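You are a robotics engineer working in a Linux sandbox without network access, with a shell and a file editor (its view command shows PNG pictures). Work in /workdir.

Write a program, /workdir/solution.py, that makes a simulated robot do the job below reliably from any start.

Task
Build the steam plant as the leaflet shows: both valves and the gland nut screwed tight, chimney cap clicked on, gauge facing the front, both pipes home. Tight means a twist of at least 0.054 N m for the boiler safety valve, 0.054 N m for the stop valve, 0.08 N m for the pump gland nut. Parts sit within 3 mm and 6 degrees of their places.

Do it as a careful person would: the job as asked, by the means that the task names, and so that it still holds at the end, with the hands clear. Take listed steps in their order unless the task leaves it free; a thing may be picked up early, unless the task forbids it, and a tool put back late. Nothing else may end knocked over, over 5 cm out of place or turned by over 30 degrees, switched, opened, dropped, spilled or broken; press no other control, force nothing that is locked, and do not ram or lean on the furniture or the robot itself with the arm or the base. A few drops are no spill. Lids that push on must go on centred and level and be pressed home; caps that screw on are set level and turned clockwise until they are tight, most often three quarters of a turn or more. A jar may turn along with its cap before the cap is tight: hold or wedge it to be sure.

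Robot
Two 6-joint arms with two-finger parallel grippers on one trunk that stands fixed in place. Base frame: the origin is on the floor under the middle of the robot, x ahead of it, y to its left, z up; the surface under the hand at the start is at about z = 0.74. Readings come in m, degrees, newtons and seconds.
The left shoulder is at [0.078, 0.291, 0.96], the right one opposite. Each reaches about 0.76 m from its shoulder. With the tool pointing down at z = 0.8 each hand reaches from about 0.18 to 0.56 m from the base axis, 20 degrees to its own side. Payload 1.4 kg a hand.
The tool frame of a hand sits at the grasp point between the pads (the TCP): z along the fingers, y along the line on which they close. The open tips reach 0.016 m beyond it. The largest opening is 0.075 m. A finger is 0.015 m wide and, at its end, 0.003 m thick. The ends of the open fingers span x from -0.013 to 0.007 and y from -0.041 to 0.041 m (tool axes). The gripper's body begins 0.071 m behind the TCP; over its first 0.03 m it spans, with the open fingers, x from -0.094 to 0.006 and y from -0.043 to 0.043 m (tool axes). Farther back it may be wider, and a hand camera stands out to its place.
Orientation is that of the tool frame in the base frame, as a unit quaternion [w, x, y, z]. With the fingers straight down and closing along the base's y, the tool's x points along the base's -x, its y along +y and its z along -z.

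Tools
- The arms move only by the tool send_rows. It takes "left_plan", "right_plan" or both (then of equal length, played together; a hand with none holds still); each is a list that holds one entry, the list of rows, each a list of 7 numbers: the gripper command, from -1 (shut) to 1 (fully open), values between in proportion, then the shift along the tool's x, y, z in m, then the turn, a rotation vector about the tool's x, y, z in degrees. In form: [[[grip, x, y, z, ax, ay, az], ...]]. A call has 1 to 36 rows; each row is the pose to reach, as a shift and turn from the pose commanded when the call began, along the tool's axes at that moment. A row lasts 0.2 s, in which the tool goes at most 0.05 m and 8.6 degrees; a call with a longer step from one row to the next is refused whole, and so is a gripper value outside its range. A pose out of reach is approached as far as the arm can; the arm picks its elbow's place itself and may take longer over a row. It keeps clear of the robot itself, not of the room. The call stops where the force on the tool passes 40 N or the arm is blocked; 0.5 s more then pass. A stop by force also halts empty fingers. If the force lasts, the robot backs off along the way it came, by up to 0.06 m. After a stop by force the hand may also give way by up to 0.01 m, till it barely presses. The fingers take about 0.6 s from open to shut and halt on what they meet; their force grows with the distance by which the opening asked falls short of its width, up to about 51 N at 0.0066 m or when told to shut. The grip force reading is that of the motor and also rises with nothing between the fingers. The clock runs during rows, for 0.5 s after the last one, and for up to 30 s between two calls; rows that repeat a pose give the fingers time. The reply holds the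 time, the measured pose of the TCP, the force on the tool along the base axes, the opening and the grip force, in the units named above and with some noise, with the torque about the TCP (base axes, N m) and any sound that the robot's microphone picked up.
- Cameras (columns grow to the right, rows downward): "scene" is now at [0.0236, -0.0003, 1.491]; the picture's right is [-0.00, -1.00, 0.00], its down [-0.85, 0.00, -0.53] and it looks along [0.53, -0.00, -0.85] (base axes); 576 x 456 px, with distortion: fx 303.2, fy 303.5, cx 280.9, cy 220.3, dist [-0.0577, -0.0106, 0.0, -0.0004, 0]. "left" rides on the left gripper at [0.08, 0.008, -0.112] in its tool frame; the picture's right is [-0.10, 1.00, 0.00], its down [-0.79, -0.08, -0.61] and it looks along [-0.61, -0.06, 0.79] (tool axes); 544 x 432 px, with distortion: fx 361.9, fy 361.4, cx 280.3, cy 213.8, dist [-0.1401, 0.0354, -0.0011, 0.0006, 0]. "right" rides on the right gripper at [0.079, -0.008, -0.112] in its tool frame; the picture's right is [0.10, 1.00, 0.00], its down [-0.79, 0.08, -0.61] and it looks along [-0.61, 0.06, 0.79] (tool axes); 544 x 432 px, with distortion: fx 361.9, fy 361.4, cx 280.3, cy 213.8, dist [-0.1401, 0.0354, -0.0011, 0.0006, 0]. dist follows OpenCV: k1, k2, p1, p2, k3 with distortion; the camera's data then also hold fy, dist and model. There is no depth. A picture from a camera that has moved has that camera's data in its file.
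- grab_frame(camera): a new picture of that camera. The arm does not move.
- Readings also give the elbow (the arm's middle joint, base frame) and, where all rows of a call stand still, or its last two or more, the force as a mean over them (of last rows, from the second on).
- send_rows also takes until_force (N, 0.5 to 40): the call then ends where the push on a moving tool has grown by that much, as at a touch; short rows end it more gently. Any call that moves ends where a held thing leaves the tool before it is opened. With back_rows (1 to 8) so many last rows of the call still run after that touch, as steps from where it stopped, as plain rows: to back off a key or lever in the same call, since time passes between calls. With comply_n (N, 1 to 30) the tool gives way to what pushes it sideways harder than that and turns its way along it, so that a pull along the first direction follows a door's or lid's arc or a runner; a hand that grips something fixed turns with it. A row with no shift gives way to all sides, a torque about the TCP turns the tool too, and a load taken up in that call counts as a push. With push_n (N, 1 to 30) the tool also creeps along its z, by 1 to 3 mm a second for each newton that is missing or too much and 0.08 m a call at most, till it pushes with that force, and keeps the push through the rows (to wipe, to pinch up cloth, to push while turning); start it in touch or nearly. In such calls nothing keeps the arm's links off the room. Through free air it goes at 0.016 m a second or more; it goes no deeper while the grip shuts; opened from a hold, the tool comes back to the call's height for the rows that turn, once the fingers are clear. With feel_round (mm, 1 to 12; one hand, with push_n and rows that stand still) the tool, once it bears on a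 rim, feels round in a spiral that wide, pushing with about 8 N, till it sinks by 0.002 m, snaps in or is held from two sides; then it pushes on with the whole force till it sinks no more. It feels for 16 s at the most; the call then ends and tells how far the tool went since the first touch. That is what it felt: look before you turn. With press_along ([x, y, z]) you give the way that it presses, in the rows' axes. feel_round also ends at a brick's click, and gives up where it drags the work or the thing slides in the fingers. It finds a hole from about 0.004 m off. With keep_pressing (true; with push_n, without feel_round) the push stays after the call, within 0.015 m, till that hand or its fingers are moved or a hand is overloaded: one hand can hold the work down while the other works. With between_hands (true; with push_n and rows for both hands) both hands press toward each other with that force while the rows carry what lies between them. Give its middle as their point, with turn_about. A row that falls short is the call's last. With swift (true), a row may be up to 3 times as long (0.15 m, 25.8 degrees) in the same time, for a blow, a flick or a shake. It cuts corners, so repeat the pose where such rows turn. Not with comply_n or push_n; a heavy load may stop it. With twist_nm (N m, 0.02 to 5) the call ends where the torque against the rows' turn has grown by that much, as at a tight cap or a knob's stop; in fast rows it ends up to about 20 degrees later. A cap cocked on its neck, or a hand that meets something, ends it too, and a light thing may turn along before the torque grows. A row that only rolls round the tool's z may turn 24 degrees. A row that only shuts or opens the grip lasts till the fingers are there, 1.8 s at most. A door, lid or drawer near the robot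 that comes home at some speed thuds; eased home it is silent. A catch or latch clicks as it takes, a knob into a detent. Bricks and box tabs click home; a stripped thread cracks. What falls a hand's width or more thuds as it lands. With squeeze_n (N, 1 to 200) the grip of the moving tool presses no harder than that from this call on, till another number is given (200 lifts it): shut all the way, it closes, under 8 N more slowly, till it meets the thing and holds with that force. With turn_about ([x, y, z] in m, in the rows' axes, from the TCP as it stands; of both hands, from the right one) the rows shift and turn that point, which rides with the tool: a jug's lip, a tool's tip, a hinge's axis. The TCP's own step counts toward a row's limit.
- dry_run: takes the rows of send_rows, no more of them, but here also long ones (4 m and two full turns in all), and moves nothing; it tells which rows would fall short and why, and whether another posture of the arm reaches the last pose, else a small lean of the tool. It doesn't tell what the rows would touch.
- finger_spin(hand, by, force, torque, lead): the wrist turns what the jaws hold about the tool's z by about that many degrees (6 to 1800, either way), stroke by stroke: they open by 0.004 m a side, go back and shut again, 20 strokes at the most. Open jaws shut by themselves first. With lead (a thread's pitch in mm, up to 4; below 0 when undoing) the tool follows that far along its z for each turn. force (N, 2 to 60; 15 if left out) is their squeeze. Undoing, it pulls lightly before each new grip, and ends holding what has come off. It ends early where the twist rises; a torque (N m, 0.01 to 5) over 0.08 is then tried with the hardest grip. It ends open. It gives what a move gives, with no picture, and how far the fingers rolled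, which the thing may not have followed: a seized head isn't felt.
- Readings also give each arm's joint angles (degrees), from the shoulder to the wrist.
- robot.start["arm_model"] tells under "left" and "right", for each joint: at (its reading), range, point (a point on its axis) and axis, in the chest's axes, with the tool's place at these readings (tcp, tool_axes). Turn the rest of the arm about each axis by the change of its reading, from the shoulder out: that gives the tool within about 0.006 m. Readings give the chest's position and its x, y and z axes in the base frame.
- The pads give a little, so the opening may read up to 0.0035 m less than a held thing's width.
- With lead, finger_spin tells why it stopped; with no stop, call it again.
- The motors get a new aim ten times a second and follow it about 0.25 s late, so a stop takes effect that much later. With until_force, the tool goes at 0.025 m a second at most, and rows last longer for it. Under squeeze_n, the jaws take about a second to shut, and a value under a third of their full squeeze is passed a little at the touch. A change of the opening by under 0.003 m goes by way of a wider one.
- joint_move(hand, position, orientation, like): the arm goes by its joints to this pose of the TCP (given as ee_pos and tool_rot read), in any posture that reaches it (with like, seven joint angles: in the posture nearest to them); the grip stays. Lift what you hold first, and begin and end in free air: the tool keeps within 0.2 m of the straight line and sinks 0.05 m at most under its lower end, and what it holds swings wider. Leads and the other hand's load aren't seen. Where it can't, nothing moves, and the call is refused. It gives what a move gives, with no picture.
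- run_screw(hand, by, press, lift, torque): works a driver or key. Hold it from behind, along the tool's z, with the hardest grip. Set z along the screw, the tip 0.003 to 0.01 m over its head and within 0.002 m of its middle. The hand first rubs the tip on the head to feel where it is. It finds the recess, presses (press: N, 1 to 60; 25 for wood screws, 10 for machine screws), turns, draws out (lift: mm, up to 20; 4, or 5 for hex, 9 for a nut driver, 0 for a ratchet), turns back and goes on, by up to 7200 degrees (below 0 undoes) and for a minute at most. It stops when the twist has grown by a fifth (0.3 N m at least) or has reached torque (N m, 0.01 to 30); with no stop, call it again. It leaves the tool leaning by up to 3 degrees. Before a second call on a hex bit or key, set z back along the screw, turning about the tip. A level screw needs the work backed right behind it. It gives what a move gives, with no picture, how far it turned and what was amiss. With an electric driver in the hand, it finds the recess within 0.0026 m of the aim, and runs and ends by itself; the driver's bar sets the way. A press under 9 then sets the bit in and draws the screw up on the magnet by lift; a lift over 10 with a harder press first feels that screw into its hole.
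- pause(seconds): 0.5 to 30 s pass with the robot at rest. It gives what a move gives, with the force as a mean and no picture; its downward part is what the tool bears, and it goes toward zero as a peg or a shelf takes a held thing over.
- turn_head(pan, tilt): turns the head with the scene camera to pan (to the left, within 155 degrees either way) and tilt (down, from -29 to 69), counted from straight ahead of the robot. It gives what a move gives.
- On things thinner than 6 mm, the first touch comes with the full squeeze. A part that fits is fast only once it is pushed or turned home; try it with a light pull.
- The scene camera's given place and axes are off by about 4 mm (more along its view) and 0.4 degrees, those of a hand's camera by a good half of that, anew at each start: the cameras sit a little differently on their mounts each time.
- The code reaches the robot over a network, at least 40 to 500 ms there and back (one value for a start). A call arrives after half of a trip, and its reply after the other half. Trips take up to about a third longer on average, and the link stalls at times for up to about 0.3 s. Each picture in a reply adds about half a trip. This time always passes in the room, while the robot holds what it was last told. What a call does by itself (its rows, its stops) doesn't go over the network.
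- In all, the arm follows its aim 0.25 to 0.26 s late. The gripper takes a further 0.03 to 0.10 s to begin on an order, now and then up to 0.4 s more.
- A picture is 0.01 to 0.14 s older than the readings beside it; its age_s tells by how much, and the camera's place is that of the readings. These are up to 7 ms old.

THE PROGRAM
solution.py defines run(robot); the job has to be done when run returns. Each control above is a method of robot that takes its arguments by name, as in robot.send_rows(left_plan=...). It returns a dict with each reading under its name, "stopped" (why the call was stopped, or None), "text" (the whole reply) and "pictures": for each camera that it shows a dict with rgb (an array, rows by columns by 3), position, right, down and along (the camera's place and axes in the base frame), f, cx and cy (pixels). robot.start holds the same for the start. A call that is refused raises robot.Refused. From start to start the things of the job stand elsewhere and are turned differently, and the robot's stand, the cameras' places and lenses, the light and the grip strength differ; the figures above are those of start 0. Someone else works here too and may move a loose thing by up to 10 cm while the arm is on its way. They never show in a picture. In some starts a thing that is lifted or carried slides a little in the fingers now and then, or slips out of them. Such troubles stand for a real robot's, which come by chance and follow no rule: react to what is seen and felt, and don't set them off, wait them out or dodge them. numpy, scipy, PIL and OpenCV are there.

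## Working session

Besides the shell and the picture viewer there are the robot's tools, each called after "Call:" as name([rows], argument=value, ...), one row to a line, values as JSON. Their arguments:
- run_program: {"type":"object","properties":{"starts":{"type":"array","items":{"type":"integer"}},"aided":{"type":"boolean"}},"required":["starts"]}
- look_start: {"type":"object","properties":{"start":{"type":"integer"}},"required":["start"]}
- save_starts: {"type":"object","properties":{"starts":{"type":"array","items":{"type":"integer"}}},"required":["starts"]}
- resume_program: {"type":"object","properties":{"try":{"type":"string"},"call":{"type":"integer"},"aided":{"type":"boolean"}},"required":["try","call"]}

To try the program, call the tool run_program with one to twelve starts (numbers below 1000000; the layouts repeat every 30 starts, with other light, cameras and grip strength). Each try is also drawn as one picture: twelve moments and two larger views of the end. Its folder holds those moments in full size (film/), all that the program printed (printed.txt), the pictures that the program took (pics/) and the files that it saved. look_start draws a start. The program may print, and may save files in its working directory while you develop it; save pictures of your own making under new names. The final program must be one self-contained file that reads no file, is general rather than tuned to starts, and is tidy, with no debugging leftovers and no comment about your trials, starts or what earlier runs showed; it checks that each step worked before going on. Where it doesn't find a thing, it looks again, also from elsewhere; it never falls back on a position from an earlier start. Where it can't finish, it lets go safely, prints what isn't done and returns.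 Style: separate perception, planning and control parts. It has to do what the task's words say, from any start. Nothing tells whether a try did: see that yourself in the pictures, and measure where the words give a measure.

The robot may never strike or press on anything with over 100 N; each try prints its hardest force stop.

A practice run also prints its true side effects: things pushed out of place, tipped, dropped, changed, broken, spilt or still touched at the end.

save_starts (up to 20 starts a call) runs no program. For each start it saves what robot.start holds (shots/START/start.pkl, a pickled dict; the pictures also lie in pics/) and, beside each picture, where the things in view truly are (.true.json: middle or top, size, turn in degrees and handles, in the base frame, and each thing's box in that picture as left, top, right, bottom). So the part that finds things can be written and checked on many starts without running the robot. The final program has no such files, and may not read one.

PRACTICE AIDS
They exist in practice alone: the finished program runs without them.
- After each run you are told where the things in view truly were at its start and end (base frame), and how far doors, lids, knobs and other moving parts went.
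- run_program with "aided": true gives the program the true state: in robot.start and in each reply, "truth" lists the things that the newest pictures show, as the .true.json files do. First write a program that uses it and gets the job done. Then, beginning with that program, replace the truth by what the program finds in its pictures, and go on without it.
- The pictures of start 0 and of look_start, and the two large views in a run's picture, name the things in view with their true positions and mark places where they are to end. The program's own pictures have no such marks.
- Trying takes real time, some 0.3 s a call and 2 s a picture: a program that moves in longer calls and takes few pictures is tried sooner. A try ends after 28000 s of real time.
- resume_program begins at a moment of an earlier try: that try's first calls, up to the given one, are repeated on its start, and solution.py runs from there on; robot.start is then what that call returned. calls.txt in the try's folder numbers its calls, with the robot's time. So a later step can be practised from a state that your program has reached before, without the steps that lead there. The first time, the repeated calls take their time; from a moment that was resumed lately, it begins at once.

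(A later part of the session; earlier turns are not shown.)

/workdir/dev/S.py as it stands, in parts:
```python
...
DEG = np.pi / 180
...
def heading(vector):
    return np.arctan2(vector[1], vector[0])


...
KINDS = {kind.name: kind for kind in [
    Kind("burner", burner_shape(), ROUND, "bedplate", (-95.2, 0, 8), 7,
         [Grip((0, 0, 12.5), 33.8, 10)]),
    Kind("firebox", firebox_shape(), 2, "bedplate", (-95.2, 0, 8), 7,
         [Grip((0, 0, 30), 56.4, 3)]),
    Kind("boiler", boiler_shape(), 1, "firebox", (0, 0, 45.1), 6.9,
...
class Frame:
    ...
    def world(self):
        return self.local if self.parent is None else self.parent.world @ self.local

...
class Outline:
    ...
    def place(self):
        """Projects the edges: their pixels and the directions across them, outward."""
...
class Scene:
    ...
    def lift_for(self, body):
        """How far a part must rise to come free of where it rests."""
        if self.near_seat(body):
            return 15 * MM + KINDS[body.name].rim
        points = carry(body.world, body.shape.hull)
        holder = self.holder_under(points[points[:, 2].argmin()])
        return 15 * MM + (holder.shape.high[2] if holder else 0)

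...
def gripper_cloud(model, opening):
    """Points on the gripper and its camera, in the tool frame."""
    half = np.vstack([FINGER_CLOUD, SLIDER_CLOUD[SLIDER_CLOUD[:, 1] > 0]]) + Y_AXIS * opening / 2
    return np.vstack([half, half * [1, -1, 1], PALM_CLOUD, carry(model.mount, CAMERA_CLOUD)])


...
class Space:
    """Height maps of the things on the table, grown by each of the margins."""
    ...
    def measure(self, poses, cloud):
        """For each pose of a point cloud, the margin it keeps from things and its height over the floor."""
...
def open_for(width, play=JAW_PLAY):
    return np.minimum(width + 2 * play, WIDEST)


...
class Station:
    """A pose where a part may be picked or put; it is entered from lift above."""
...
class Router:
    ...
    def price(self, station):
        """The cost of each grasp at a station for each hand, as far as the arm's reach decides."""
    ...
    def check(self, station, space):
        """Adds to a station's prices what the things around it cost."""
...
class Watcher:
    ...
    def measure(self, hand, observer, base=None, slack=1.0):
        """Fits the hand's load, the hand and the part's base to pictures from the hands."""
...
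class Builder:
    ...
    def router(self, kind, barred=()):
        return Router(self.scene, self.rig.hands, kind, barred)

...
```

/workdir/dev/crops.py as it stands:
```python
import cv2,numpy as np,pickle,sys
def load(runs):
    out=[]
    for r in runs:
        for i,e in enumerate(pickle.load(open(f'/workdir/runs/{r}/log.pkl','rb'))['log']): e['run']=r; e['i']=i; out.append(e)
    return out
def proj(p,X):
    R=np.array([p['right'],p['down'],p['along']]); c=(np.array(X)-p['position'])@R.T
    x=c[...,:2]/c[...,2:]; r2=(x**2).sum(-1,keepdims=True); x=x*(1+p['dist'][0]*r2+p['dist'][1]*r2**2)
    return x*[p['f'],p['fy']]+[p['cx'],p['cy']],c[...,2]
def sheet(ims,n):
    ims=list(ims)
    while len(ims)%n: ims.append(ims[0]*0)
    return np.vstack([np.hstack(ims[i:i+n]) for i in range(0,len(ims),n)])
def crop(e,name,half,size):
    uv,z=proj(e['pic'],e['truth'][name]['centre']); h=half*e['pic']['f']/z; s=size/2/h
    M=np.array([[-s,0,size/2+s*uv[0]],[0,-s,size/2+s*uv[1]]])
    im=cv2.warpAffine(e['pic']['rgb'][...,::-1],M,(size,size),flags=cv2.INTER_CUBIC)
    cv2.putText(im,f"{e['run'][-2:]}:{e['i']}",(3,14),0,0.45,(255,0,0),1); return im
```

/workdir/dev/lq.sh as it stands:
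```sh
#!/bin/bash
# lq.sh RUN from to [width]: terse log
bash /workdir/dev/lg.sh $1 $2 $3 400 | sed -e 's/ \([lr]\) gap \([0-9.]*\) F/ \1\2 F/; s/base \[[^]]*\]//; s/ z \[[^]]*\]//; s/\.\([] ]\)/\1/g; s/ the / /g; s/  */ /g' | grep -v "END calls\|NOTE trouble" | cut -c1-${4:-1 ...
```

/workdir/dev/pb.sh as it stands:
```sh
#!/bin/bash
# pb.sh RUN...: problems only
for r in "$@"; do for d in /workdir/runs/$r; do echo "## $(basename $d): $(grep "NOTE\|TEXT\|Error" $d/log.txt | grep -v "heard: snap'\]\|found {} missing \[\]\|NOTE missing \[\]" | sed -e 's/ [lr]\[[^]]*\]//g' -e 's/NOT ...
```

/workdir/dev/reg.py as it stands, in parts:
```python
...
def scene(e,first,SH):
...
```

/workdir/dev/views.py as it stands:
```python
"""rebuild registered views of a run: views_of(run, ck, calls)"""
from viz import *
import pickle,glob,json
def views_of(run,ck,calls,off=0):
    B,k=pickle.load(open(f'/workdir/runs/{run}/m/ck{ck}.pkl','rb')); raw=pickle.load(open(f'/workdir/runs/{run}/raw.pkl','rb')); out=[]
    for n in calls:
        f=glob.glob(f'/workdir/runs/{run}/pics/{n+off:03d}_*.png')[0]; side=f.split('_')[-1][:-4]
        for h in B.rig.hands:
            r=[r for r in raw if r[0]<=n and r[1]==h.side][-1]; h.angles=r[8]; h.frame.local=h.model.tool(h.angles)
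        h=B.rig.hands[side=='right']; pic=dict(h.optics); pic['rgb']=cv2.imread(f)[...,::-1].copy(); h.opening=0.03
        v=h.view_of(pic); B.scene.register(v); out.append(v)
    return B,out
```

```bash
cd /workdir; W=1500 bash dev/pb.sh 029_start118 029_start94 029_start98 029_start99; cat dev/lg.sh; cat dev/row.py; cat dev/t_find.py | head -40
```

```text
## 029_start118: ; [40] strainer lies otherwise than planned; [42] strainer is not where it was; [57] strainer lies otherwise than planned; [102] firebox has shifted in jaws; [433] TEXT ['row 8 (left hand): held thing left tool; [433] reset send [34. 45. -51. 31. -9. -42.]; [438] pump has left jaws; [481] found {'strainer': np.float64(0.67)} missing []; [515] there is no way to take strainer to its seat x3; [575] strainer could not be fitted; [585] failed ['strainer', 'gland nut', 'lid', 'ram', 'wide pipe', 'narrow pipe']
## 029_start94: ; [38] found {'ram': np.float64(0.56)} missing []; [97] reset follow [-0. -0. -1. 1. 0. 0.]; [264] TEXT ['heard: thud', 'row 11 (left hand): held thing left tool; [264] reset send [-4. 9. -11. 11. 2. 3.]; [269] stop valve has left jaws; [271] reset follow [0. 1. 1. -1. 0. -0.]; [547] tank lies otherwise than planned x2; [553] tank is not where it was; [811] lid lies otherwise than planned; [915] TEXT ['row 8 (left hand): held thing left tool; [915] reset send [3. 4. -7. 4. -2. -3.]; [920] narrow pipe has left jaws; [968] there is no way to take narrow pipe to its seat; [978] reset follow [0. 1. 1. -1. 1. 0.]; [983] there is no way to take narrow pipe to its seat x2; [996] narrow pipe could not be fitted; [1012] there is no way to take narrow pipe to its seat x3; [1036] narrow pipe could not be fitted; [1038] failed ['narrow pipe']
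## 029_start98: ; [293] gauge lies otherwise than planned; [350] gauge does not go in; [365] reset follow [0. 0. -0. 2. 0. -0.]; [507] pump is not where it was; [522] reset follow [0. 1. -1. 5. 0. -0.]; [553] reset follow [-0. 1. -2. 4. 0. -0.]; [559] strainer is not where it was; [606] gland nut is not where it was; [755] reset follow [-0. 0. -2. 1. 0. 0.]; [901] TEXT ['row 2 (left hand): held thing left tool; [901] reset send [-0. -0. -0. 0. -0. 0.]; [905] narrow pipe has left jaws; [945] reset follow [-0. -1. 0. 1. -0. -0.]; [984] found {'narrow pipe': np.float64(0.66)} missing []; [986] narrow pipe is not where it was; [1032] narrow pipe is nowhere to be seen; [1064] reset follow [-0. 1. -1. 2. -0. 0.]; [1066] narrow pipe is not where it was; [1112] narrow pipe is nowhere to be seen; [1148] narrow pipe is not where it was; [1190] narrow pipe is nowhere to be seen; [1190] narrow pipe could not be fitted; [1231] narrow pipe is not where it was x2; [1324] narrow pipe is nowhere to be seen; [1360] narrow pipe lies otherwise than planned; [1362] narrow pipe is not where it was; [1410] narrow pipe lies otherwise than planned; [1414] narrow pipe is not where it was; [1456] narrow pipe is nowhere to be seen; [1492] narrow pipe is not where it was; [1538] narrow pipe is nowhere to be seen; [1538] narrow pipe could not be fitted; [1540] failed ['narrow pipe']
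## 029_start99: ; [100] boiler is not where it was; [235] stop valve has shifted in jaws; [392] tank is not where it was; [446] TEXT ['row 9 (right hand): held thing left tool; [446] reset send [47. 41. -57. 32. -7. -16.]; [451] pump has left jaws; [453] reset follow [-0. 1. -0. 0. -0. 0.]; [495] found {'strainer': np.float64(0.58)} missing []; [517] pump lies otherwise than planned; [571] strainer is not where it was; [575] reset follow [-0. 0. 1. -1. 0. -0.]; [623] strainer lies otherwise than planned; [625] strainer is not where it was; [641] strainer lies otherwise than planned; [672] strainer has shifted in jaws; [686] strainer is not where it was x2; [776] strainer is nowhere to be seen; [1109] wide pipe has shifted in jaws; [1164] wide pipe does not go in x2; [1229] wide pipe has shifted in jaws; [1247] wide pipe lies otherwise than planned; [1321] failed []
#!/bin/bash
# lg.sh RUN [from to]: condensed log; with from/to also the moves
f=/workdir/runs/$1/log.txt
if [ -z "$2" ]; then grep "LEG\|TROUBLE\|CONFIRM\|FOUND\|TEXT\|Error\|NOTE" $f | sed -e 's/ [lr]\[[^]]*\]//g' | cut -c1-200
else awk -F'[][]' -v a=$2 -v b=$3 '$2>=a && $2<=b' $f | sed -e 's/ [lr]\[[^]]*\]//g' -e 's/base \[0. 0. 0. 0. 0. 0.\]//' | cut -c1-${4:-260}; fi
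import cv2,numpy as np,sys
a=[]
for n in sys.argv[2:]:
    n,_,k=n.partition(':'); i=cv2.imread(f'/workdir/runs/{sys.argv[1]}/m/{n}.jpg' if '/' not in n else f'/workdir/runs/{n}.jpg')
    t=[i[y:y+260,x:x+260] for y in range(0,i.shape[0],260) for x in range(0,i.shape[1],260)]; t=[x for x in t if x.mean()>3]
    a+=[t[int(j)] for j in k.split(',')] if k else t
n=min(6,len(a)); a+=[a[0]*0]*(-len(a)%n)
cv2.imwrite('/tmp/v.jpg',np.vstack([np.hstack(a[i:i+n]) for i in range(0,len(a),n)]))
from views import *
import re,time
def views_all(run,ck,upto,since=0):
    """registered hand views of a run between two call numbers"""
    B,k=pickle.load(open(f'/workdir/runs/{run}/m/ck{ck}.pkl','rb')); raw=pickle.load(open(f'/workdir/runs/{run}/raw.pkl','rb'))
    grabs=[int(l.split()[0].strip(':.')) for l in open(f'/workdir/runs/{run}/calls.txt') if 'grab_frame' in l]
    files=sorted((f for f in glob.glob(f'/workdir/runs/{run}/pics/*.png') if '/000_' not in f),key=lambda f:int(f.split('/')[-1].split('_')[0]))
    out=[]
    for n,f in zip(grabs,files):
        side=f.split('_')[-1][:-4]
        if not since<=n<=upto or side=='scene': continue
        for h in B.rig.hands:
            r=[r for r in raw if r[0]<=n and r[1]==h.side][-1]; h.angles=r[8]; h.frame.local=h.model.tool(h.angles); h.opening=0.0
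        h=B.rig.hands[side=='right']; pic=dict(h.optics); pic['rgb']=cv2.imread(f)[...,::-1].copy()
        v=h.view_of(pic); B.scene.register(v); out.append(v)
    return B,out
if __name__=='__main__':
    B,vs=views_all('028_start28',38,38); W=B.watcher; W.surveys=0
    for c in SURVEY_CHANGES: print([round(h.model.leeway(posture(h,s+np.array(c)))/DEG) for h in B.rig.hands for s in SURVEY])
    W.survey=lambda: list(vs); W.look_around=lambda s: vs[:5]; W.close_ups=lambda k: vs[2:4]
    P=B.scene.parts; old={n:b.middle for n,b in P.items()}
    P['cap'].local=shift(.05,0,0)@P['cap'].local; P['chimney'].local=shift(0,.012,0)@P['chimney'].local; del P['lid']
    t=time.time(); W.take_stock(); print(time.time()-t,{n:(round(b.quality,2),round(np.linalg.norm(b.middle-old[n])*1e3)) for n,b in P.items()})
    P['burner'].local=B.scene.seat_of(KINDS['burner']); W.find_again(KINDS['burner']); print(P['burner'].middle-old['burner'],P['burner'].quality,B.scene.seated)
    W.find_again(KINDS['strainer']); print(P['strainer'].middle-old['strainer'],P['strainer'].quality)
    for k in KINDS.values():
        l=B.early_leg(k,[]); print(k.name,l and l.cost,end='; ')
```

```bash
cd /workdir; bash dev/lq.sh 029_start118 36 100 200; ls runs/029_start118/m | sort -n | head -30 | tr '\n' ' '
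```

```text
[38] NOTE found {} missing [] 
[38] === LEG strainer left [0.36 -0.15 0.76] pick 40@3 put 40@-60 width 18 
[39] 16 l30.0 F[-5 2 0] tcp-part[-20.1 -0.6 83.2] 
[40] sight strainer q 0.84 moved [-7.1 1.3 1.8] UNREGISTERED
[40] TROUBLE strainer lies otherwise than planned TRUE [0.611, 0.088, 0.749] yaw -87.0 tilt 90 
[40] === LEG strainer left [0.31 0.37 0.75] pick 42@3 put 40@-120 width 18 
[41] 3 l30.0 F[3 -2 -2] tcp-part[-59.9 -3 68.5] 
[42] sight strainer q 0.48 moved [-5 -0.3 5.1]
[42] TROUBLE strainer is not where it was TRUE [0.611, 0.088, 0.749] yaw -87.0 tilt 90 
[43] 22 r75.0 F[-4 -2 -2] 
[45] 9 r75.0 F[-1 -0 0]
[47] 25 r75.0 F[0 -1 -1]
[48] 13 l74.6 F[-3 2 -1] tcp-part[-31.4 48.4 115.7] 
[50] 14 l74.6 F[0 -0 1] tcp-part[-34.3 -4.1 38.5]
[51] 2 l74.6 F[-0 -0 0] tcp-part[-34.3 -4.1 38.6] 
[53] 17 l74.6 F[-1 -2 -1] tcp-part[-369.8 414 257.6]
[55] FOUND strainer [611.32 83.45 748.77] q 0.77 TRUE [0.611, 0.088, 0.749] yaw -87.0 tilt 90 
[55] === LEG strainer left [0.36 -0.15 0.76] pick 39@3 put 40@-60 width 18 
[56] 16 l30.0 F[2 -1 -2] tcp-part[-57.6 -3.7 69] 
[57] sight strainer q 0.61 moved [-3.2 -0.1 1.4]
[57] TROUBLE strainer lies otherwise than planned TRUE [0.611, 0.088, 0.749] yaw -87.0 tilt 90 
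[57] === LEG burner left final pick 1@105 put 0@-9 width 34 
[58] 8 l46.0 F[2 -0 0] tcp-part[0.1 -0.4 90.3] 
[59] sight burner q 1.16 moved [-0.1 0.2 -0.8]
[60] 4 l46.0 F[-0 0 1] tcp-part[-0.8 1.3 29.1] 
[61] sight burner q 1.20 moved [-0.5 0 0.9]
[62] 2 l46.0 F[-1 1 0] tcp-part[-1.5 1.3 18.1] 
[63] 2 l46.0 F[-2 1 1] tcp-part[-1.3 0.1 5.9] 
[64] 2 l46.0 F[0 0 1] tcp-part[-0.4 0.7 -1.1] 
[65] 1 l33.0 F[1 -0 1] tcp-part[-1 0.4 -1.8] 
[66] 3 l33.0 F[-1 1 -2] off[-93.4 -155.9 4.4] rot[-0.3 -0.4 0.1] 
[67] 19 r75.0 F[-2 -1 1] 
[68] 10 l33.0 F[0 -0 0] off[-0.7 -0.7 21.2] rot[-0.1 -0 0.5] 
[70] measure burner q 0.79 in hand [-0.8 0.6 -0.3] [-0.2 -0.1 -4.5] [0.92, 0.9] l33.0 F[0 -0 0] off[0.5 0.1 21.1] rot[0.1 -0.2 4.8] TRUE [0.47, 0.265, 0.787] yaw 95.0 tilt 0
[71] 2 l33.0 F[3 -1 -1] off[-0.4 0.8 13] rot[0.1 0.3 -0.2] 
[72] 2 l33.0 F[-3 0 -1] off[0 -1 10] rot[0 0 -0.3] 
[73] 3 l33.0 F[1 -0 -0] off[2.1 0.1 7.4] rot[-0.1 -0.4 -0.1] 
[74] 20 l33.0 F[1 -0 -0] off[0.7 0 1.9] rot[-0 0.1 0.1] 
[75] 10 l33.0 F[-2 0 3] off[1.1 0.2 -0.1] rot[-0.1 0 -0.2] 
[76] 2 l33.0 F[0 -0 -0] off[1.1 -0 0.3] rot[-0.1 -0 -0.2] 
[78] measure burner q 0.85 in hand [0.3 0 -0.4] [0 -0.1 -0] [0.91, 0.9] l33.0 F[0 -0 -0] off[0.6 0 0.5] rot[-0.1 -0 -0.2] TRUE [0.47, 0.265, 0.766] yaw 95.0 tilt 1
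[79] 2 l33.0 F[0 -1 -0] off[0.6 -0.1 0.4] rot[-0.1 -0 -0.2] 
[80] 1 l46.0 F[-1 0 0] tcp-part[-1 -0.2 -1.7] 
[81] 3 l46.0 F[-1 -0 -1] tcp-part[-0.7 -0.1 28.1] 
[82] 3 l46.0 F[1 -0 0] tcp-part[-1.6 -1 87.2] 
[83] 2 l46.0 F[-0 0 -0] tcp-part[-1.6 -0.6 86.9] 
[85] CONFIRM burner True q 0.88 base q [0.92, 0.91] [0.1 0.7 0.3 0.8 -0.1 -0] TRUE [0.47, 0.265, 0.766] yaw 95.0 tilt 0
[85] === LEG firebox left final pick 10@-87 put 0@-9 width 56 
[86] 11 l68.0 F[3 3 -0] tcp-part[0.3 16.3 87.8] 
[87] sight firebox q 1.06 moved [-0.3 -1.4 0.6] UNREGISTERED
[88] 4 l68.0 F[-0 -2 1] tcp-part[-1.8 5.5 28.3] 
[89] sight firebox q 0.95 moved [-0.3 0.2 -0.5] UNREGISTERED
[90] 2 l68.0 F[0 0 0] tcp-part[-0.8 2.5 18.5] 
[91] 2 l68.0 F[-0 -0 -0] tcp-part[-0.5 1.2 5.6] 
[92] 2 l68.0 F[0 1 -0] tcp-part[-1.4 -0.2 -1.5] 
[93] 2 l68.0 F[-0 -2 1] tcp-part[-0.8 -1 -0.6] 
[94] 2 l68.0 F[2 2 -1] tcp-part[2.2 0.7 0.7] 
[95] 2 l68.0 F[0 0 1] tcp-part[0.2 0.2 -0.5] 
[96] 1 l56.3 F[1 1 1] tcp-part[0.2 0.2 -0.5] 
[97] 3 l57.8 F[1 1 -2] off[-161.3 274.4 2.2] rot[-7.9 6.7 86.5] 
[98] 6 r75.0 F[1 1 -0] 
[99] 20 l56.4 F[-7 2 -2] off[-2.4 -1 19] rot[-0.2 0.5 0.2] 
ck102.pkl ck121.pkl ck151.pkl ck228.pkl ck303.pkl ck332.pkl ck363.pkl ck38.pkl ck389.pkl ck40.pkl ck421.pkl ck481.pkl ck55.pkl ck57.pkl ck585.pkl ck85.pkl hand101.pkl hand221.pkl hand297.pkl last.jpg 40_strainer.jpg 42_strainer.jpg 57_strainer.jpg 85_burner.jpg 101_firebox.jpg 121_firebox.jpg 151_boiler.jpg 228_safety_valve.jpg 303_stop_valve.jpg 332_gauge.jpg 
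```

```bash
cd /workdir; python3 dev/row.py 029_start118 40_strainer 42_strainer 57_strainer; grep -n grab_frame runs/029_start118/calls.txt | sed -n 15,26p; ls runs/029_start118/pics | head -32 | tr '\n' ' '
```

```text
33:33 45.4 s grab_frame
36:36 50.7 s grab_frame
38:38 52.7 s grab_frame
40:40 79.9 s grab_frame
42:42 85.6 s grab_frame
44:44 91.5 s grab_frame
46:46 94.2 s grab_frame
49:49 103.4 s grab_frame
52:52 108.1 s grab_frame
55:55 113.8 s grab_frame
57:57 125.2 s grab_frame
59:59 133.7 s grab_frame
000_left.json 000_left.png 000_right.json 000_right.png 000_scene.json 000_scene.png 005_scene.json 005_scene.png 007_left.json 007_left.png 010_left.json 010_left.png 012_left.json 012_left.png 014_left.json 014_left.png 017_left.json 017_left.png 019_left.json 019_left.png 022_left.json 022_left.png 026_right.json 026_right.png 028_right.json 028_right.png 030_right.json 030_right.png 033_right.json 033_right.png 035_right.json 035_right.png 
```

View /tmp/v.jpg

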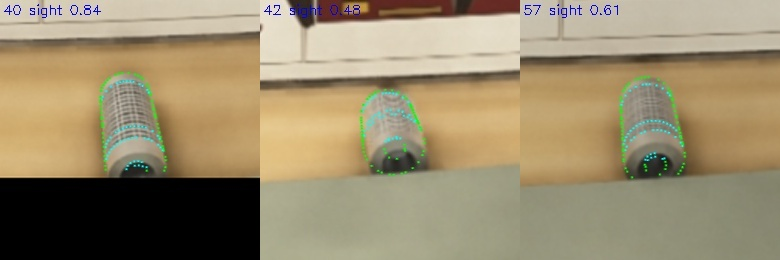

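```bash
cd /workdir; ls runs/029_start118/pics | grep png | sed -n 19,30p | tr '\n' ' '; python3 -c "
import cv2,numpy as np,glob
f=sorted(glob.glob('runs/029_start118/pics/0[345]*_left.png'));print(f)
im=[cv2.imread(x) for x in f if x.split('/')[-1][:3] in ('040','042','057','039','041','056')]
cv2.imwrite('/tmp/v.jpg',np.hstack(im))"
```

```text
044_scene.png 046_scene.png 049_left.png 052_left.png 055_right.png 057_right.png 061_left.png 065_left.png 069_scene.png 072_left.png 075_left.png 077_left.png ['runs/029_start118/pics/049_left.png', 'runs/029_start118/pics/052_left.png']Traceback (most recent call last):
  File "<string>", line 5, in <module>
    cv2.imwrite('/tmp/v.jpg',np.hstack(im))
                             ~~~~~~~~~^^^^
    return _nx.concatenate(arrs, 1, dtype=dtype, casting=casting)
           ~~~~~~~~~~~~~~~^^^^^^^^^^^^^^^^^^^^^^^^^^^^^^^^^^^^^^^
ValueError: need at least one array to concatenate
```

View /tmp/v.jpg

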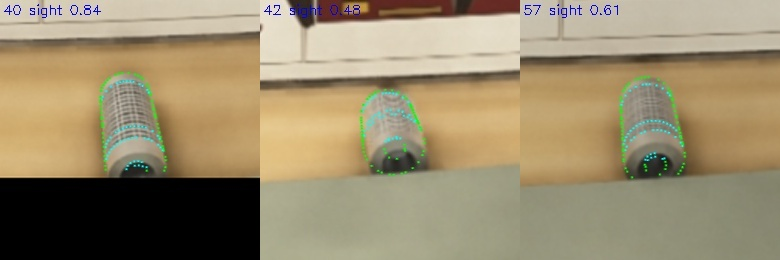

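```bash
cd /workdir; cat > dev/pic.py <<'E'
import cv2,numpy as np,sys,glob
run=sys.argv[1]
grabs=[int(l.split()[0].strip(':.')) for l in open(f'/workdir/runs/{run}/calls.txt') if 'grab_frame' in l]
files=sorted((f for f in glob.glob(f'/workdir/runs/{run}/pics/*.png') if '/000_' not in f),key=lambda f:int(f.split('/')[-1].split('_')[0]))
m=dict(zip(grabs,files)); a=[]
for n in sys.argv[2:]:
    i=cv2.resize(cv2.imread(m[int(n)]),(544,432)); cv2.putText(i,n+' '+m[int(n)].split('_')[-1][:-4],(5,20),0,.6,(255,0,0),2); a.append(i)
n=min(3,len(a)); a+=[a[0]*0]*(-len(a)%n)
cv2.imwrite('/tmp/v.jpg',np.vstack([np.hstack(a[i:i+n]) for i in range(0,len(a),n)]))
E
python3 dev/pic.py 029_start118 40 42 57
```

```text
(no output)
```

View /tmp/v.jpg

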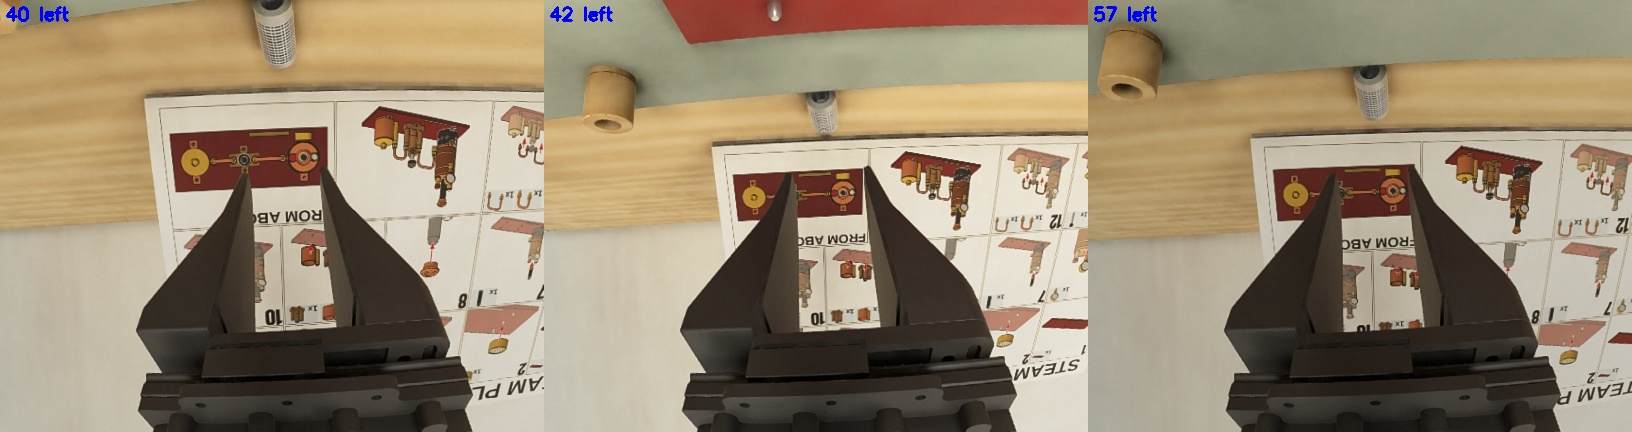

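```bash
cd /workdir; bash dev/lq.sh 029_start98 893 906 200; bash dev/lg.sh 029_start98 | grep -A40 "^\[905\]" | cut -c1-190 | head -24; ls runs/029_start98/m | grep -i narrow | tr '\n' ' '; python3 dev/pic.py 029_start98 $(grep grab_frame runs/029_start98/calls.txt | awk '$1>=893 && $1<=897 || $1>=907 && $1<=918 || $1==986 {print $1}' | head -6)
```

```text
[893] sight narrow pipe q 1.02 moved [-0 0.1 0]
[894] 2 l17.5 F[0 1 -0] tcp-part[-5.7 1.7 17.7] 
[895] 2 l17.5 F[1 0 1] tcp-part[-2 0.2 5.7] 
[896] 2 l17.5 F[-0 0 -0] tcp-part[-1.3 0.8 -1.5] 
[897] 2 l17.5 F[0 2 1] tcp-part[0.1 1.5 -0.4] 
[898] 2 l17.5 F[0 -0 0] tcp-part[0.6 -0.6 -0.1] 
[899] 1 l4.9 F[-1 1 0] tcp-part[0.3 -0.9 -0.1] 
[900] TROUBLE in send narrow pipe has left jaws 
[900] TROUBLE narrow pipe has left jaws TRUE [0.391, 0.06, 0.777] yaw -90.0 tilt 19 
[901] TEXT ['stopped in row 2 (left hand): held thing left tool; commanded pose is now measured one'] 
[901] NOTE reset send [-0 -0 -0 0 -0 0] 
[902] TROUBLE in send left arm fell short: stopped in row 2 (left hand): held thing left tool; commanded pose is now measured one 
[903] 1 l17.9 F[-0 0 0] tcp-part[0.7 -0.5 -0.6] 
[904] 3 l17.9 F[1 -1 -1] tcp-part[-7.5 -0.3 28.1] 
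[905] 3 l17.9 F[-2 2 -2] tcp-part[-24.9 0.6 85.1] 
[906] 21 r74.9 F[-1 -1 0] 
[905] NOTE trouble: the narrow pipe has left the jaws 
[945] NOTE reset follow [-0. -1. 0. 1. -0. -0.] 
[950] FOUND narrow pipe [383.03 61.73 776.73] q 0.63 TRUE [0.391, 0.06, 0.777] yaw -90.0 tilt 18 z [0.752, 0.802] 
[984] NOTE found {'narrow pipe': np.float64(0.66)} missing [] 
[984] === LEG narrow pipe right final pick 40@49 put 41@49 width 6 
[986] TROUBLE the narrow pipe is not where it was TRUE [0.391, 0.06, 0.777] yaw -90.0 tilt 18 z [0.752, 0.802] 
[986] NOTE trouble: the narrow pipe is not where it was 
[1032] TROUBLE in find_again the narrow pipe is nowhere to be seen 
[1032] NOTE trouble: the narrow pipe is nowhere to be seen 
[1062] FOUND narrow pipe [386.15 59.14 776.69] q 0.61 TRUE [0.391, 0.06, 0.777] yaw -90.0 tilt 18 z [0.752, 0.802] 
[1062] === LEG narrow pipe left final pick 15@158 put 15@-0 width 6 
[1064] NOTE reset follow [-0. 1. -1. 2. -0. 0.] 
[1066] TROUBLE the narrow pipe is not where it was TRUE [0.391, 0.06, 0.777] yaw -90.0 tilt 18 z [0.752, 0.802] 
[1066] NOTE trouble: the narrow pipe is not where it was 
[1112] TROUBLE in find_again the narrow pipe is nowhere to be seen 
[1112] NOTE trouble: the narrow pipe is nowhere to be seen 
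[1146] FOUND narrow pipe [388.26 59.1 776.26] q 0.61 TRUE [0.391, 0.06, 0.777] yaw -90.0 tilt 18 z [0.752, 0.802] 
[1146] === LEG narrow pipe left final pick 30@-37 put 31@-20 width 6 
[1148] TROUBLE the narrow pipe is not where it was TRUE [0.391, 0.06, 0.777] yaw -90.0 tilt 18 z [0.752, 0.802] 
[1148] NOTE trouble: the narrow pipe is not where it was 
[1190] TROUBLE in find_again the narrow pipe is nowhere to be seen 
[1190] NOTE trouble: the narrow pipe is nowhere to be seen 
[1190] NOTE trouble: the narrow pipe could not be fitted 
[1199] CONFIRM firebox True q 0.84 base q [0.96, 0.91, 0.9, 0.83] [0.2 -0.6 -0.2 0.2 -0.2 -0.5] TRUE [0.519, 0.266, 0.783] yaw 89.0 tilt 0 z [0.757, 0.809]
1066_narrow_pipe.jpg 1148_narrow_pipe.jpg 1231_narrow_pipe.jpg 1281_narrow_pipe.jpg 1360_narrow_pipe.jpg 1362_narrow_pipe.jpg 1410_narrow_pipe.jpg 1414_narrow_pipe.jpg 1492_narrow_pipe.jpg 900_narrow_pipe.jpg 986_narrow_pipe.jpg 
```

View /tmp/v.jpg

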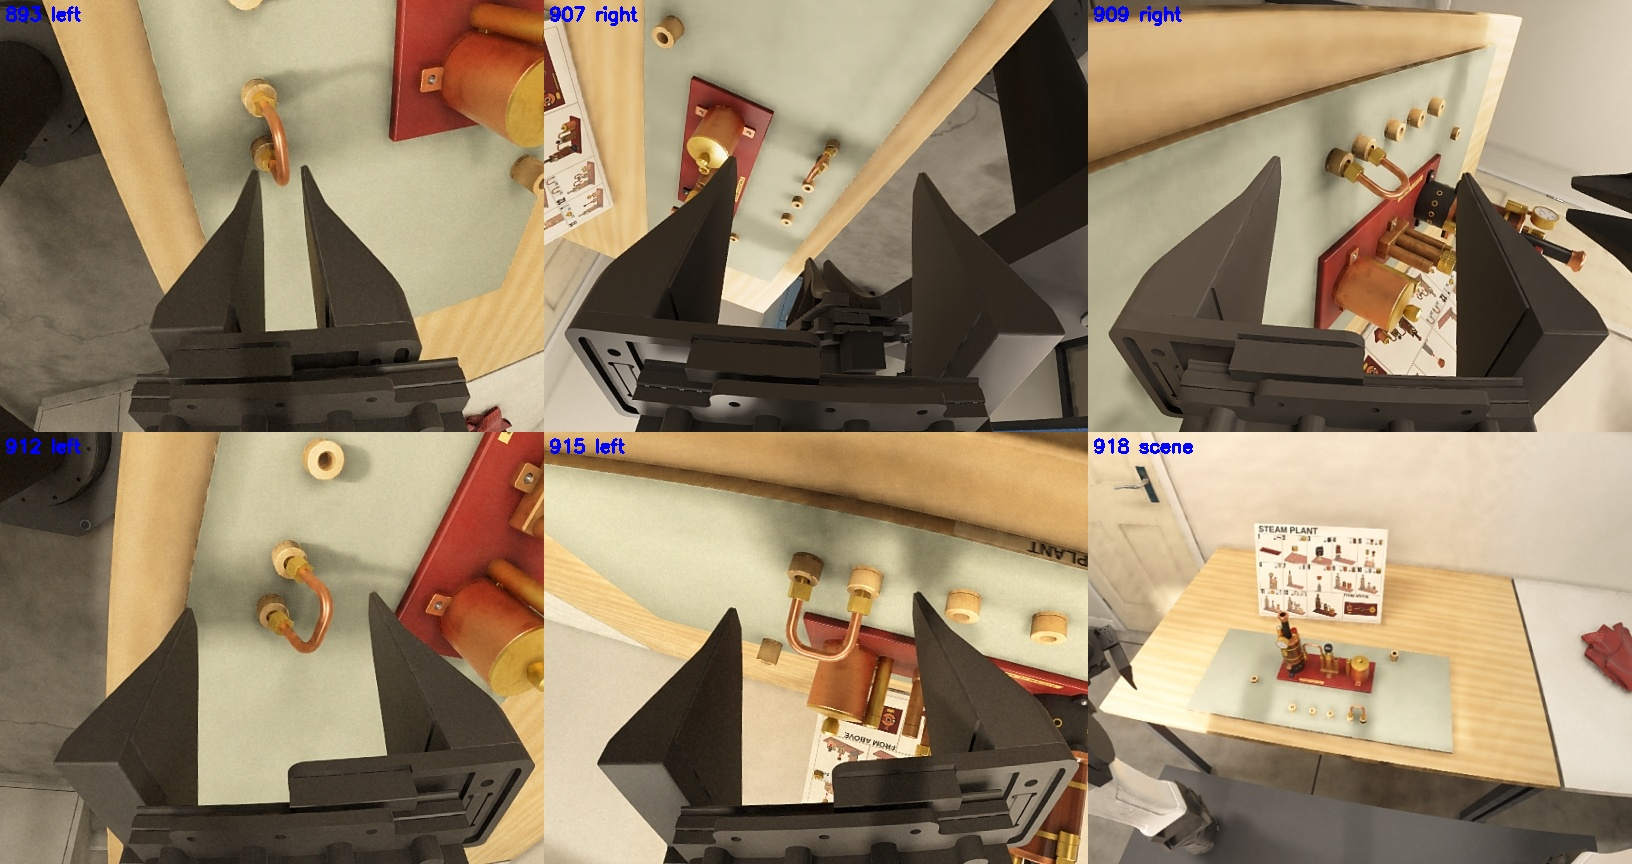

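```bash
cd /workdir; bash dev/lq.sh 029_start94 908 921 200; bash dev/lg.sh 029_start94 | grep "FOUND narrow" | cut -c1-190 | head -3;  python3 dev/pic.py 029_start94 $(grep grab_frame runs/029_start94/calls.txt | awk '$1>=921 && $1<=935 {print $1}' | head -6)
```

```text
[908] 2 l17.8 F[-3 4 1] tcp-part[-0.5 -1 -1.1] 
[909] 2 l17.8 F[-1 1 -0] tcp-part[1.5 -1.3 1.3] 
[910] 2 l17.8 F[0 0 1] tcp-part[1.3 -1 1.2] 
[911] 2 l17.8 F[0 -1 0] tcp-part[-0.7 0.4 -0.6] 
[912] 1 l5.2 F[-0 -0 1] tcp-part[-0.3 1.1 -0.6] 
[913] 3 l5.2 F[-1 -1 -1] off[-135.6 -62.7 -31.6] rot[-0.3 0.3 -0.3] 
[914] 13 r74.7 F[-0 -2 2] 
[915] TEXT ['stopped in row 8 (left hand): held thing left tool; commanded pose is now measured one'] 
[915] NOTE reset send [3 4 -7 4 -2 -3] 
[916] TROUBLE in send narrow pipe has left jaws 
[916] TROUBLE narrow pipe has left jaws TRUE [0.487, -0.022, 0.754] yaw -76.0 tilt 95 
[917] 2 l0.0 F[1 0 1] tcp-part[-0.7 0.4 -0.6] 
[918] 1 l18.1 F[0 -0 0] tcp-part[-0.6 0.6 -0.5] 
[919] 3 l18.1 F[2 -2 1] tcp-part[-14.3 5.4 25.3] 
[920] 3 l18.1 F[2 -1 0] tcp-part[-43.4 15.6 76.6] 
[921] 8 r74.7 F[3 1 1] 
[934] FOUND narrow pipe [482.3 -16.57 753.76] q 0.95 TRUE [0.487, -0.022, 0.754] yaw -76.0 tilt 95 z [0.746, 0.762] 
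[983] FOUND narrow pipe [482.36 -16.6 753.67] q 0.95 TRUE [0.487, -0.022, 0.754] yaw -76.0 tilt 95 z [0.746, 0.762] 
[996] FOUND narrow pipe [482.34 -16.61 753.66] q 0.96 TRUE [0.487, -0.022, 0.754] yaw -76.0 tilt 95 z [0.746, 0.762] 
```

View /tmp/v.jpg

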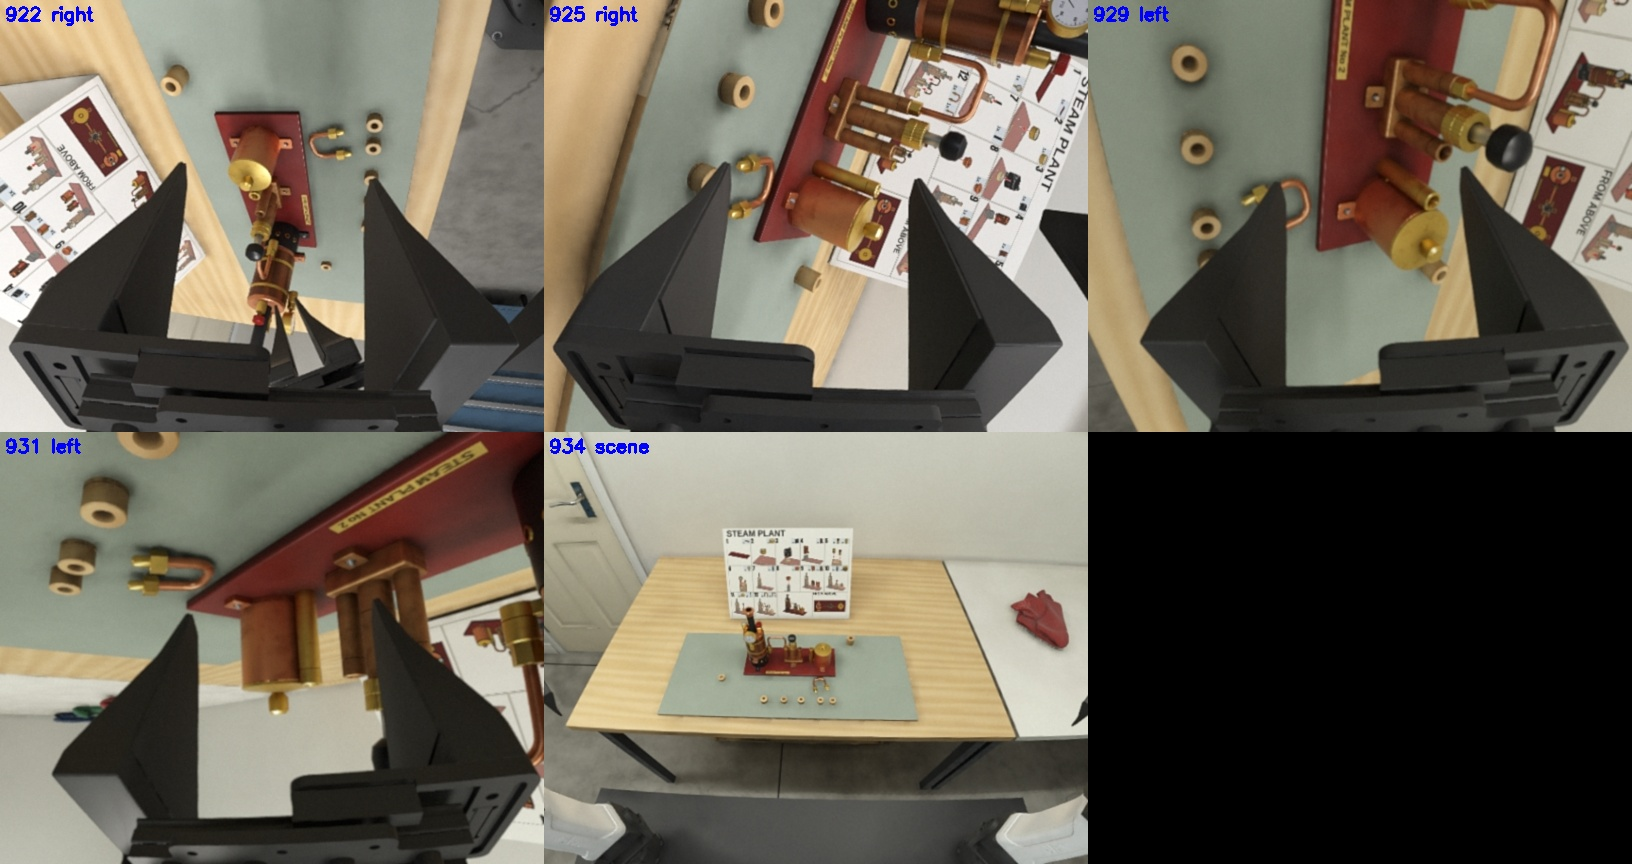

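```bash
cd /workdir; ls runs/029_start94/m | grep ck | sort -V | tail -3; cat dev/drops.py | head -50; cat > dev/t94.py <<'E'
from viz import *
import pickle
B,k=pickle.load(open('/workdir/runs/029_start94/m/ck1038.pkl','rb'))
kind=KINDS['narrow pipe']; body=B.scene.parts[kind.name]; print(body.world.round(3))
R=B.router(kind); sp=Space(B.scene,[body])
st=Station(body.world,B.scene.lift_for(body)); R.price(st); print('reach',np.isfinite(st.prices).sum(1),len(R.grasps.poses))
ok=np.isfinite(st.prices).any(0); tools=st.place@R.grasps.poses
for w in np.unique(R.grasps.width):
    i=np.flatnonzero(ok&(R.grasps.width==w)); m,h=sp.measure(tools[i],gripper_cloud(B.rig.hands[1].model,open_for(w)))
    lean=np.arccos(-tools[i,2,2])/DEG
    print(w,len(i)); o=np.argsort(-h)[:12]
    for j in o: print(f'  lean {lean[j]:.0f}@{heading(tools[i[j],:3,2])/DEG:.0f} margin {m[j]*1e3:.1f} h {h[j]*1e3:.1f}',st.prices[:,i[j]].round(1))
R.check(st,sp); print(np.isfinite(st.prices).sum(1),st.prices.min())
E
dev/py t94.py
```

```text
ck869.pkl
ck899.pkl
ck1038.pkl
import pickle,numpy as np
from S import *
np.set_printoptions(precision=3,suppress=True,linewidth=200)
import glob
for d in sorted(glob.glob('/workdir/runs/02[78]_start*')):
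    try: raw=pickle.load(open(d+'/raw.pkl','rb'))
    except Exception: continue
    L=open(d+'/log.txt').read().split('\n')
    ck=sorted(glob.glob(d+'/m/ck*.pkl'))[0]; B,_=pickle.load(open(ck,'rb'))
    for l in L:
        if 'TEXT' in l and 'left the tool' in l:
            n=int(l[1:l.index(']')])
            r=[r for r in raw if r[0]>n][0]; m=B.rig.hands[r[1]=='right'].model
            p=m.tool(r[8])[:3,3]; print(d[-11:],n,r[1][0],r[2],'from',m.tool(r[4])[:3,3],'at',p,'off table %.3f'%B.scene.off_table(p),'thud' in l)
[[-0.25  0.1   0.96  0.46]
 [ 0.97  0.02  0.24 -0.02]
 [ 0.    0.99 -0.1   0.76]
 [ 0.    0.    0.    1.  ]]
reach [ 9 13] 519
0.0058 22
  lean 26@38 margin 6.0 h -6.7 [inf 1.1]
  lean 9@15 margin 6.0 h -7.2 [inf 1.2]
  lean 9@15 margin 6.0 h -7.2 [inf  1.]
  lean 14@62 margin 6.0 h -8.4 [inf  1.]
  lean 87@74 margin 6.0 h -47.9 [inf 3.3]
  lean 87@74 margin 6.0 h -48.0 [inf 2.9]
  lean 87@74 margin 3.0 h -48.2 [inf 2.5]
  lean 88@84 margin 3.0 h -49.8 [inf 3.7]
  lean 88@84 margin 1.5 h -49.9 [inf 3.4]
  lean 88@84 margin 0.0 h -50.0 [inf  3.]
  lean 89@94 margin 0.0 h -51.6 [inf 5.1]
  lean 89@94 margin 0.0 h -51.6 [inf 4.6]
0.039799999999999995 0
[0 0] inf
```

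```bash
cd /workdir; grep -n "def pipe_shape" -A22 src/12_parts.py; grep -n "def wide_pipe_shape" -A8 src/12_parts.py; cat src/14_hand_shape.py; cat >> dev/t94.py <<'E'
G=R.grasps
for w in np.unique(G.width):
    i=np.flatnonzero(G.width==w); z=G.poses[i,:3,2]; y=G.poses[i,:3,1]
    print(w,len(i),'approach along y:',(abs(z[:,1])>.9).sum())
    for j in i[abs(z[:,1])>.9][:14]: print('  ',G.poses[j,:3,2],G.poses[j,:3,1],G.poses[j,:3,3]*1e3,G.cost[j])
E
dev/py t94.py | tail -32
```

```text
177:def pipe_shape(half_span, top, tip=2.8, seat=9, nut=5.2, nut_top=17, radius=3, bend=11):
178-    shape = Shape()
179-    arc = [(half_span - bend + bend * np.cos(a), 0, top - radius - bend + bend * np.sin(a))
180-           for a in np.linspace(0, np.pi / 2, 5)]
181-    leg = [(half_span, 0, nut_top)] + arc
182-    shape.bent(COPPER, radius, leg + [(-x, y, z) for x, y, z in leg[::-1]])
183-    for side in (1, -1):
184-        add_union(shape, side * half_span, tip, seat, nut, nut_top)
185-    return shape.done()
186-
187-
188-def wide_pipe_shape(half_span=24.1, top=59.7, bend=11.8, radius=2.9, nut=5.9, nut_top=17.3):
189-    return pipe_shape(half_span, top, bend=bend, radius=radius, nut=nut, nut_top=nut_top)
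190-
191-
192-def narrow_pipe_shape(half_span=17, top=47.6, bend=11.8, radius=2.9, nut=5.8, nut_top=17.3):
193-    return pipe_shape(half_span, top, bend=bend, radius=radius, nut=nut, nut_top=nut_top)
194-
188:def wide_pipe_shape(half_span=24.1, top=59.7, bend=11.8, radius=2.9, nut=5.9, nut_top=17.3):
189-    return pipe_shape(half_span, top, bend=bend, radius=radius, nut=nut, nut_top=nut_top)
190-
191-
192-def narrow_pipe_shape(half_span=17, top=47.6, bend=11.8, radius=2.9, nut=5.8, nut_top=17.3):
193-    return pipe_shape(half_span, top, bend=bend, radius=radius, nut=nut, nut_top=nut_top)
194-

# The gripper in its tool frame; a finger's y counts outward from its pad.

def finger_shape(side, tip=16.2, tip_back=-7, tip_front=5.3, tip_inner=0.7, tip_thick=3.6, waist=-13.3,
                 waist_back=-29.3, waist_inner=0.9, waist_thick=7.2, heel=-54.5, heel_back=-61.3,
                 heel_inner=2.3, heel_thick=24.2, front=7.2, root=-66):
    def section(z, x, y):
        return [(a, side * b, z) for a in x for b in y]

    joint = section(waist, (waist_back, front), (waist_inner, waist_thick))
    shape = Shape(1.2 * MM, 4 * MM)
    shape.convex(BLACK, joint + section(tip, (tip_back, tip_front), (tip_inner, tip_thick)), crease=0)
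    shape.convex(BLACK, joint + [corner for z in (heel, root) for corner in section(
        z, (heel_back, front), (heel_inner, heel_thick))], crease=0).done()
    height = shape.edges[:, 2] / MM
    shape.edges = shape.edges[(abs(height - waist) > 0.01) & (height > heel + 10)]
    return shape


def slider_shape(side):
    across = (-88, 7) if side > 0 else (-94, 1)
    return Shape(5 * MM, 6 * MM).box(BLACK, across, (-37 * side, 24 * side), (-73, -64)).done()


def palm_shape():
    shape = Shape(5 * MM, 6 * MM).box(BLACK, (-94, 7), (-43, 43), (-101, -71))
    shape.convex(BLACK, [(-44 + 36 * np.cos(a), 36 * np.sin(a), z) for z in (-101, -200)
                         for a in np.arange(8) * np.pi / 4])
    return shape.done()


def camera_shape():
    return Shape(5 * MM, 6 * MM).box(BLACK, (-15, 15), (-15, 15), (-28, 2)).done()
0.039799999999999995 0
[0 0] inf
0.0058 455 approach along y: 32
   [-0. -1.  0.] [0. 0. 1.] [ 2.  13.  44.7] 1.4000000000000001
   [-0.17 -0.98  0.  ] [0. 0. 1.] [ 3.62  9.01 44.7 ] 0.7000000000000001
   [-0.17 -0.98  0.  ] [0. 0. 1.] [ 4.23 12.46 44.7 ] 1.4000000000000001
   [-0.  1.  0.] [0. 0. 1.] [ -2.  -13.   44.7] 1.4000000000000001
   [0.17 0.98 0.  ] [0. 0. 1.] [ -4.23 -12.46  44.7 ] 1.4000000000000001
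   [-0.   -0.97 -0.26] [ 0.   -0.26  0.97] [ 2.    9.18 47.16] 0.7000000000000001
   [-0.   -0.97 -0.26] [ 0.   -0.26  0.97] [ 2.   12.56 48.06] 1.4000000000000001
   [-0.17 -0.95 -0.25] [ 0.   -0.26  0.97] [ 3.62  8.7  47.03] 0.7000000000000001
   [-0.17 -0.95 -0.25] [ 0.   -0.26  0.97] [ 4.23 12.03 47.92] 1.4000000000000001
   [-0.    0.97  0.26] [ 0.   -0.26  0.97] [ -2.   -12.56  41.34] 1.4000000000000001
   [0.17 0.95 0.25] [ 0.   -0.26  0.97] [ -4.23 -12.03  41.48] 1.4000000000000001
   [-0.    0.97 -0.26] [ 0.   -0.26 -0.97] [ 2.   -9.18 47.16] 0.7000000000000001
   [-0.    0.97 -0.26] [ 0.   -0.26 -0.97] [  2.   -12.56  48.06] 1.4000000000000001
   [-0.   -0.97  0.26] [ 0.   -0.26 -0.97] [-2.   12.56 41.34] 1.4000000000000001
0.039799999999999995 64 approach along y: 16
   [-0.   -0.98 -0.17] [-1.  0.  0.] [ 0.   12.46 31.83] 1.9000000000000001
   [-0.   -0.94 -0.34] [-1.  0.  0.] [ 0.    8.24 32.73] 1.2000000000000002
   [-0.   -0.94 -0.34] [-1.  0.  0.] [ 0.   11.53 33.93] 1.9000000000000001
   [ 0.    0.94 -0.34] [-1.  0.  0.] [ -0.   -12.9   30.17] 1.9000000000000001
   [ 0.    0.98 -0.17] [-1.  0.  0.] [ -0.   -13.15  27.89] 1.9000000000000001
   [ 0.  1. -0.] [-1.  0.  0.] [-0.  -6.  25.6] 0.5
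   [ 0.  1. -0.] [-1.  0.  0.] [-0.  -9.5 25.6] 1.2000000000000002
   [ 0.  1. -0.] [-1.  0.  0.] [ -0.  -13.   25.6] 1.9000000000000001
   [ 0.    0.98 -0.17] [ 1. -0.  0.] [ -0.   -12.46  31.83] 1.9000000000000001
   [ 0.    0.94 -0.34] [ 1. -0.  0.] [-0.   -8.24 32.73] 1.2000000000000002
   [ 0.    0.94 -0.34] [ 1. -0.  0.] [ -0.   -11.53  33.93] 1.9000000000000001
   [-0.   -0.94 -0.34] [ 1. -0.  0.] [ 0.   12.9  30.17] 1.9000000000000001
   [-0.   -0.98 -0.17] [ 1. -0.  0.] [ 0.   13.15 27.89] 1.9000000000000001
   [-0. -1. -0.] [ 1. -0.  0.] [ 0.   6.  25.6] 0.5
```

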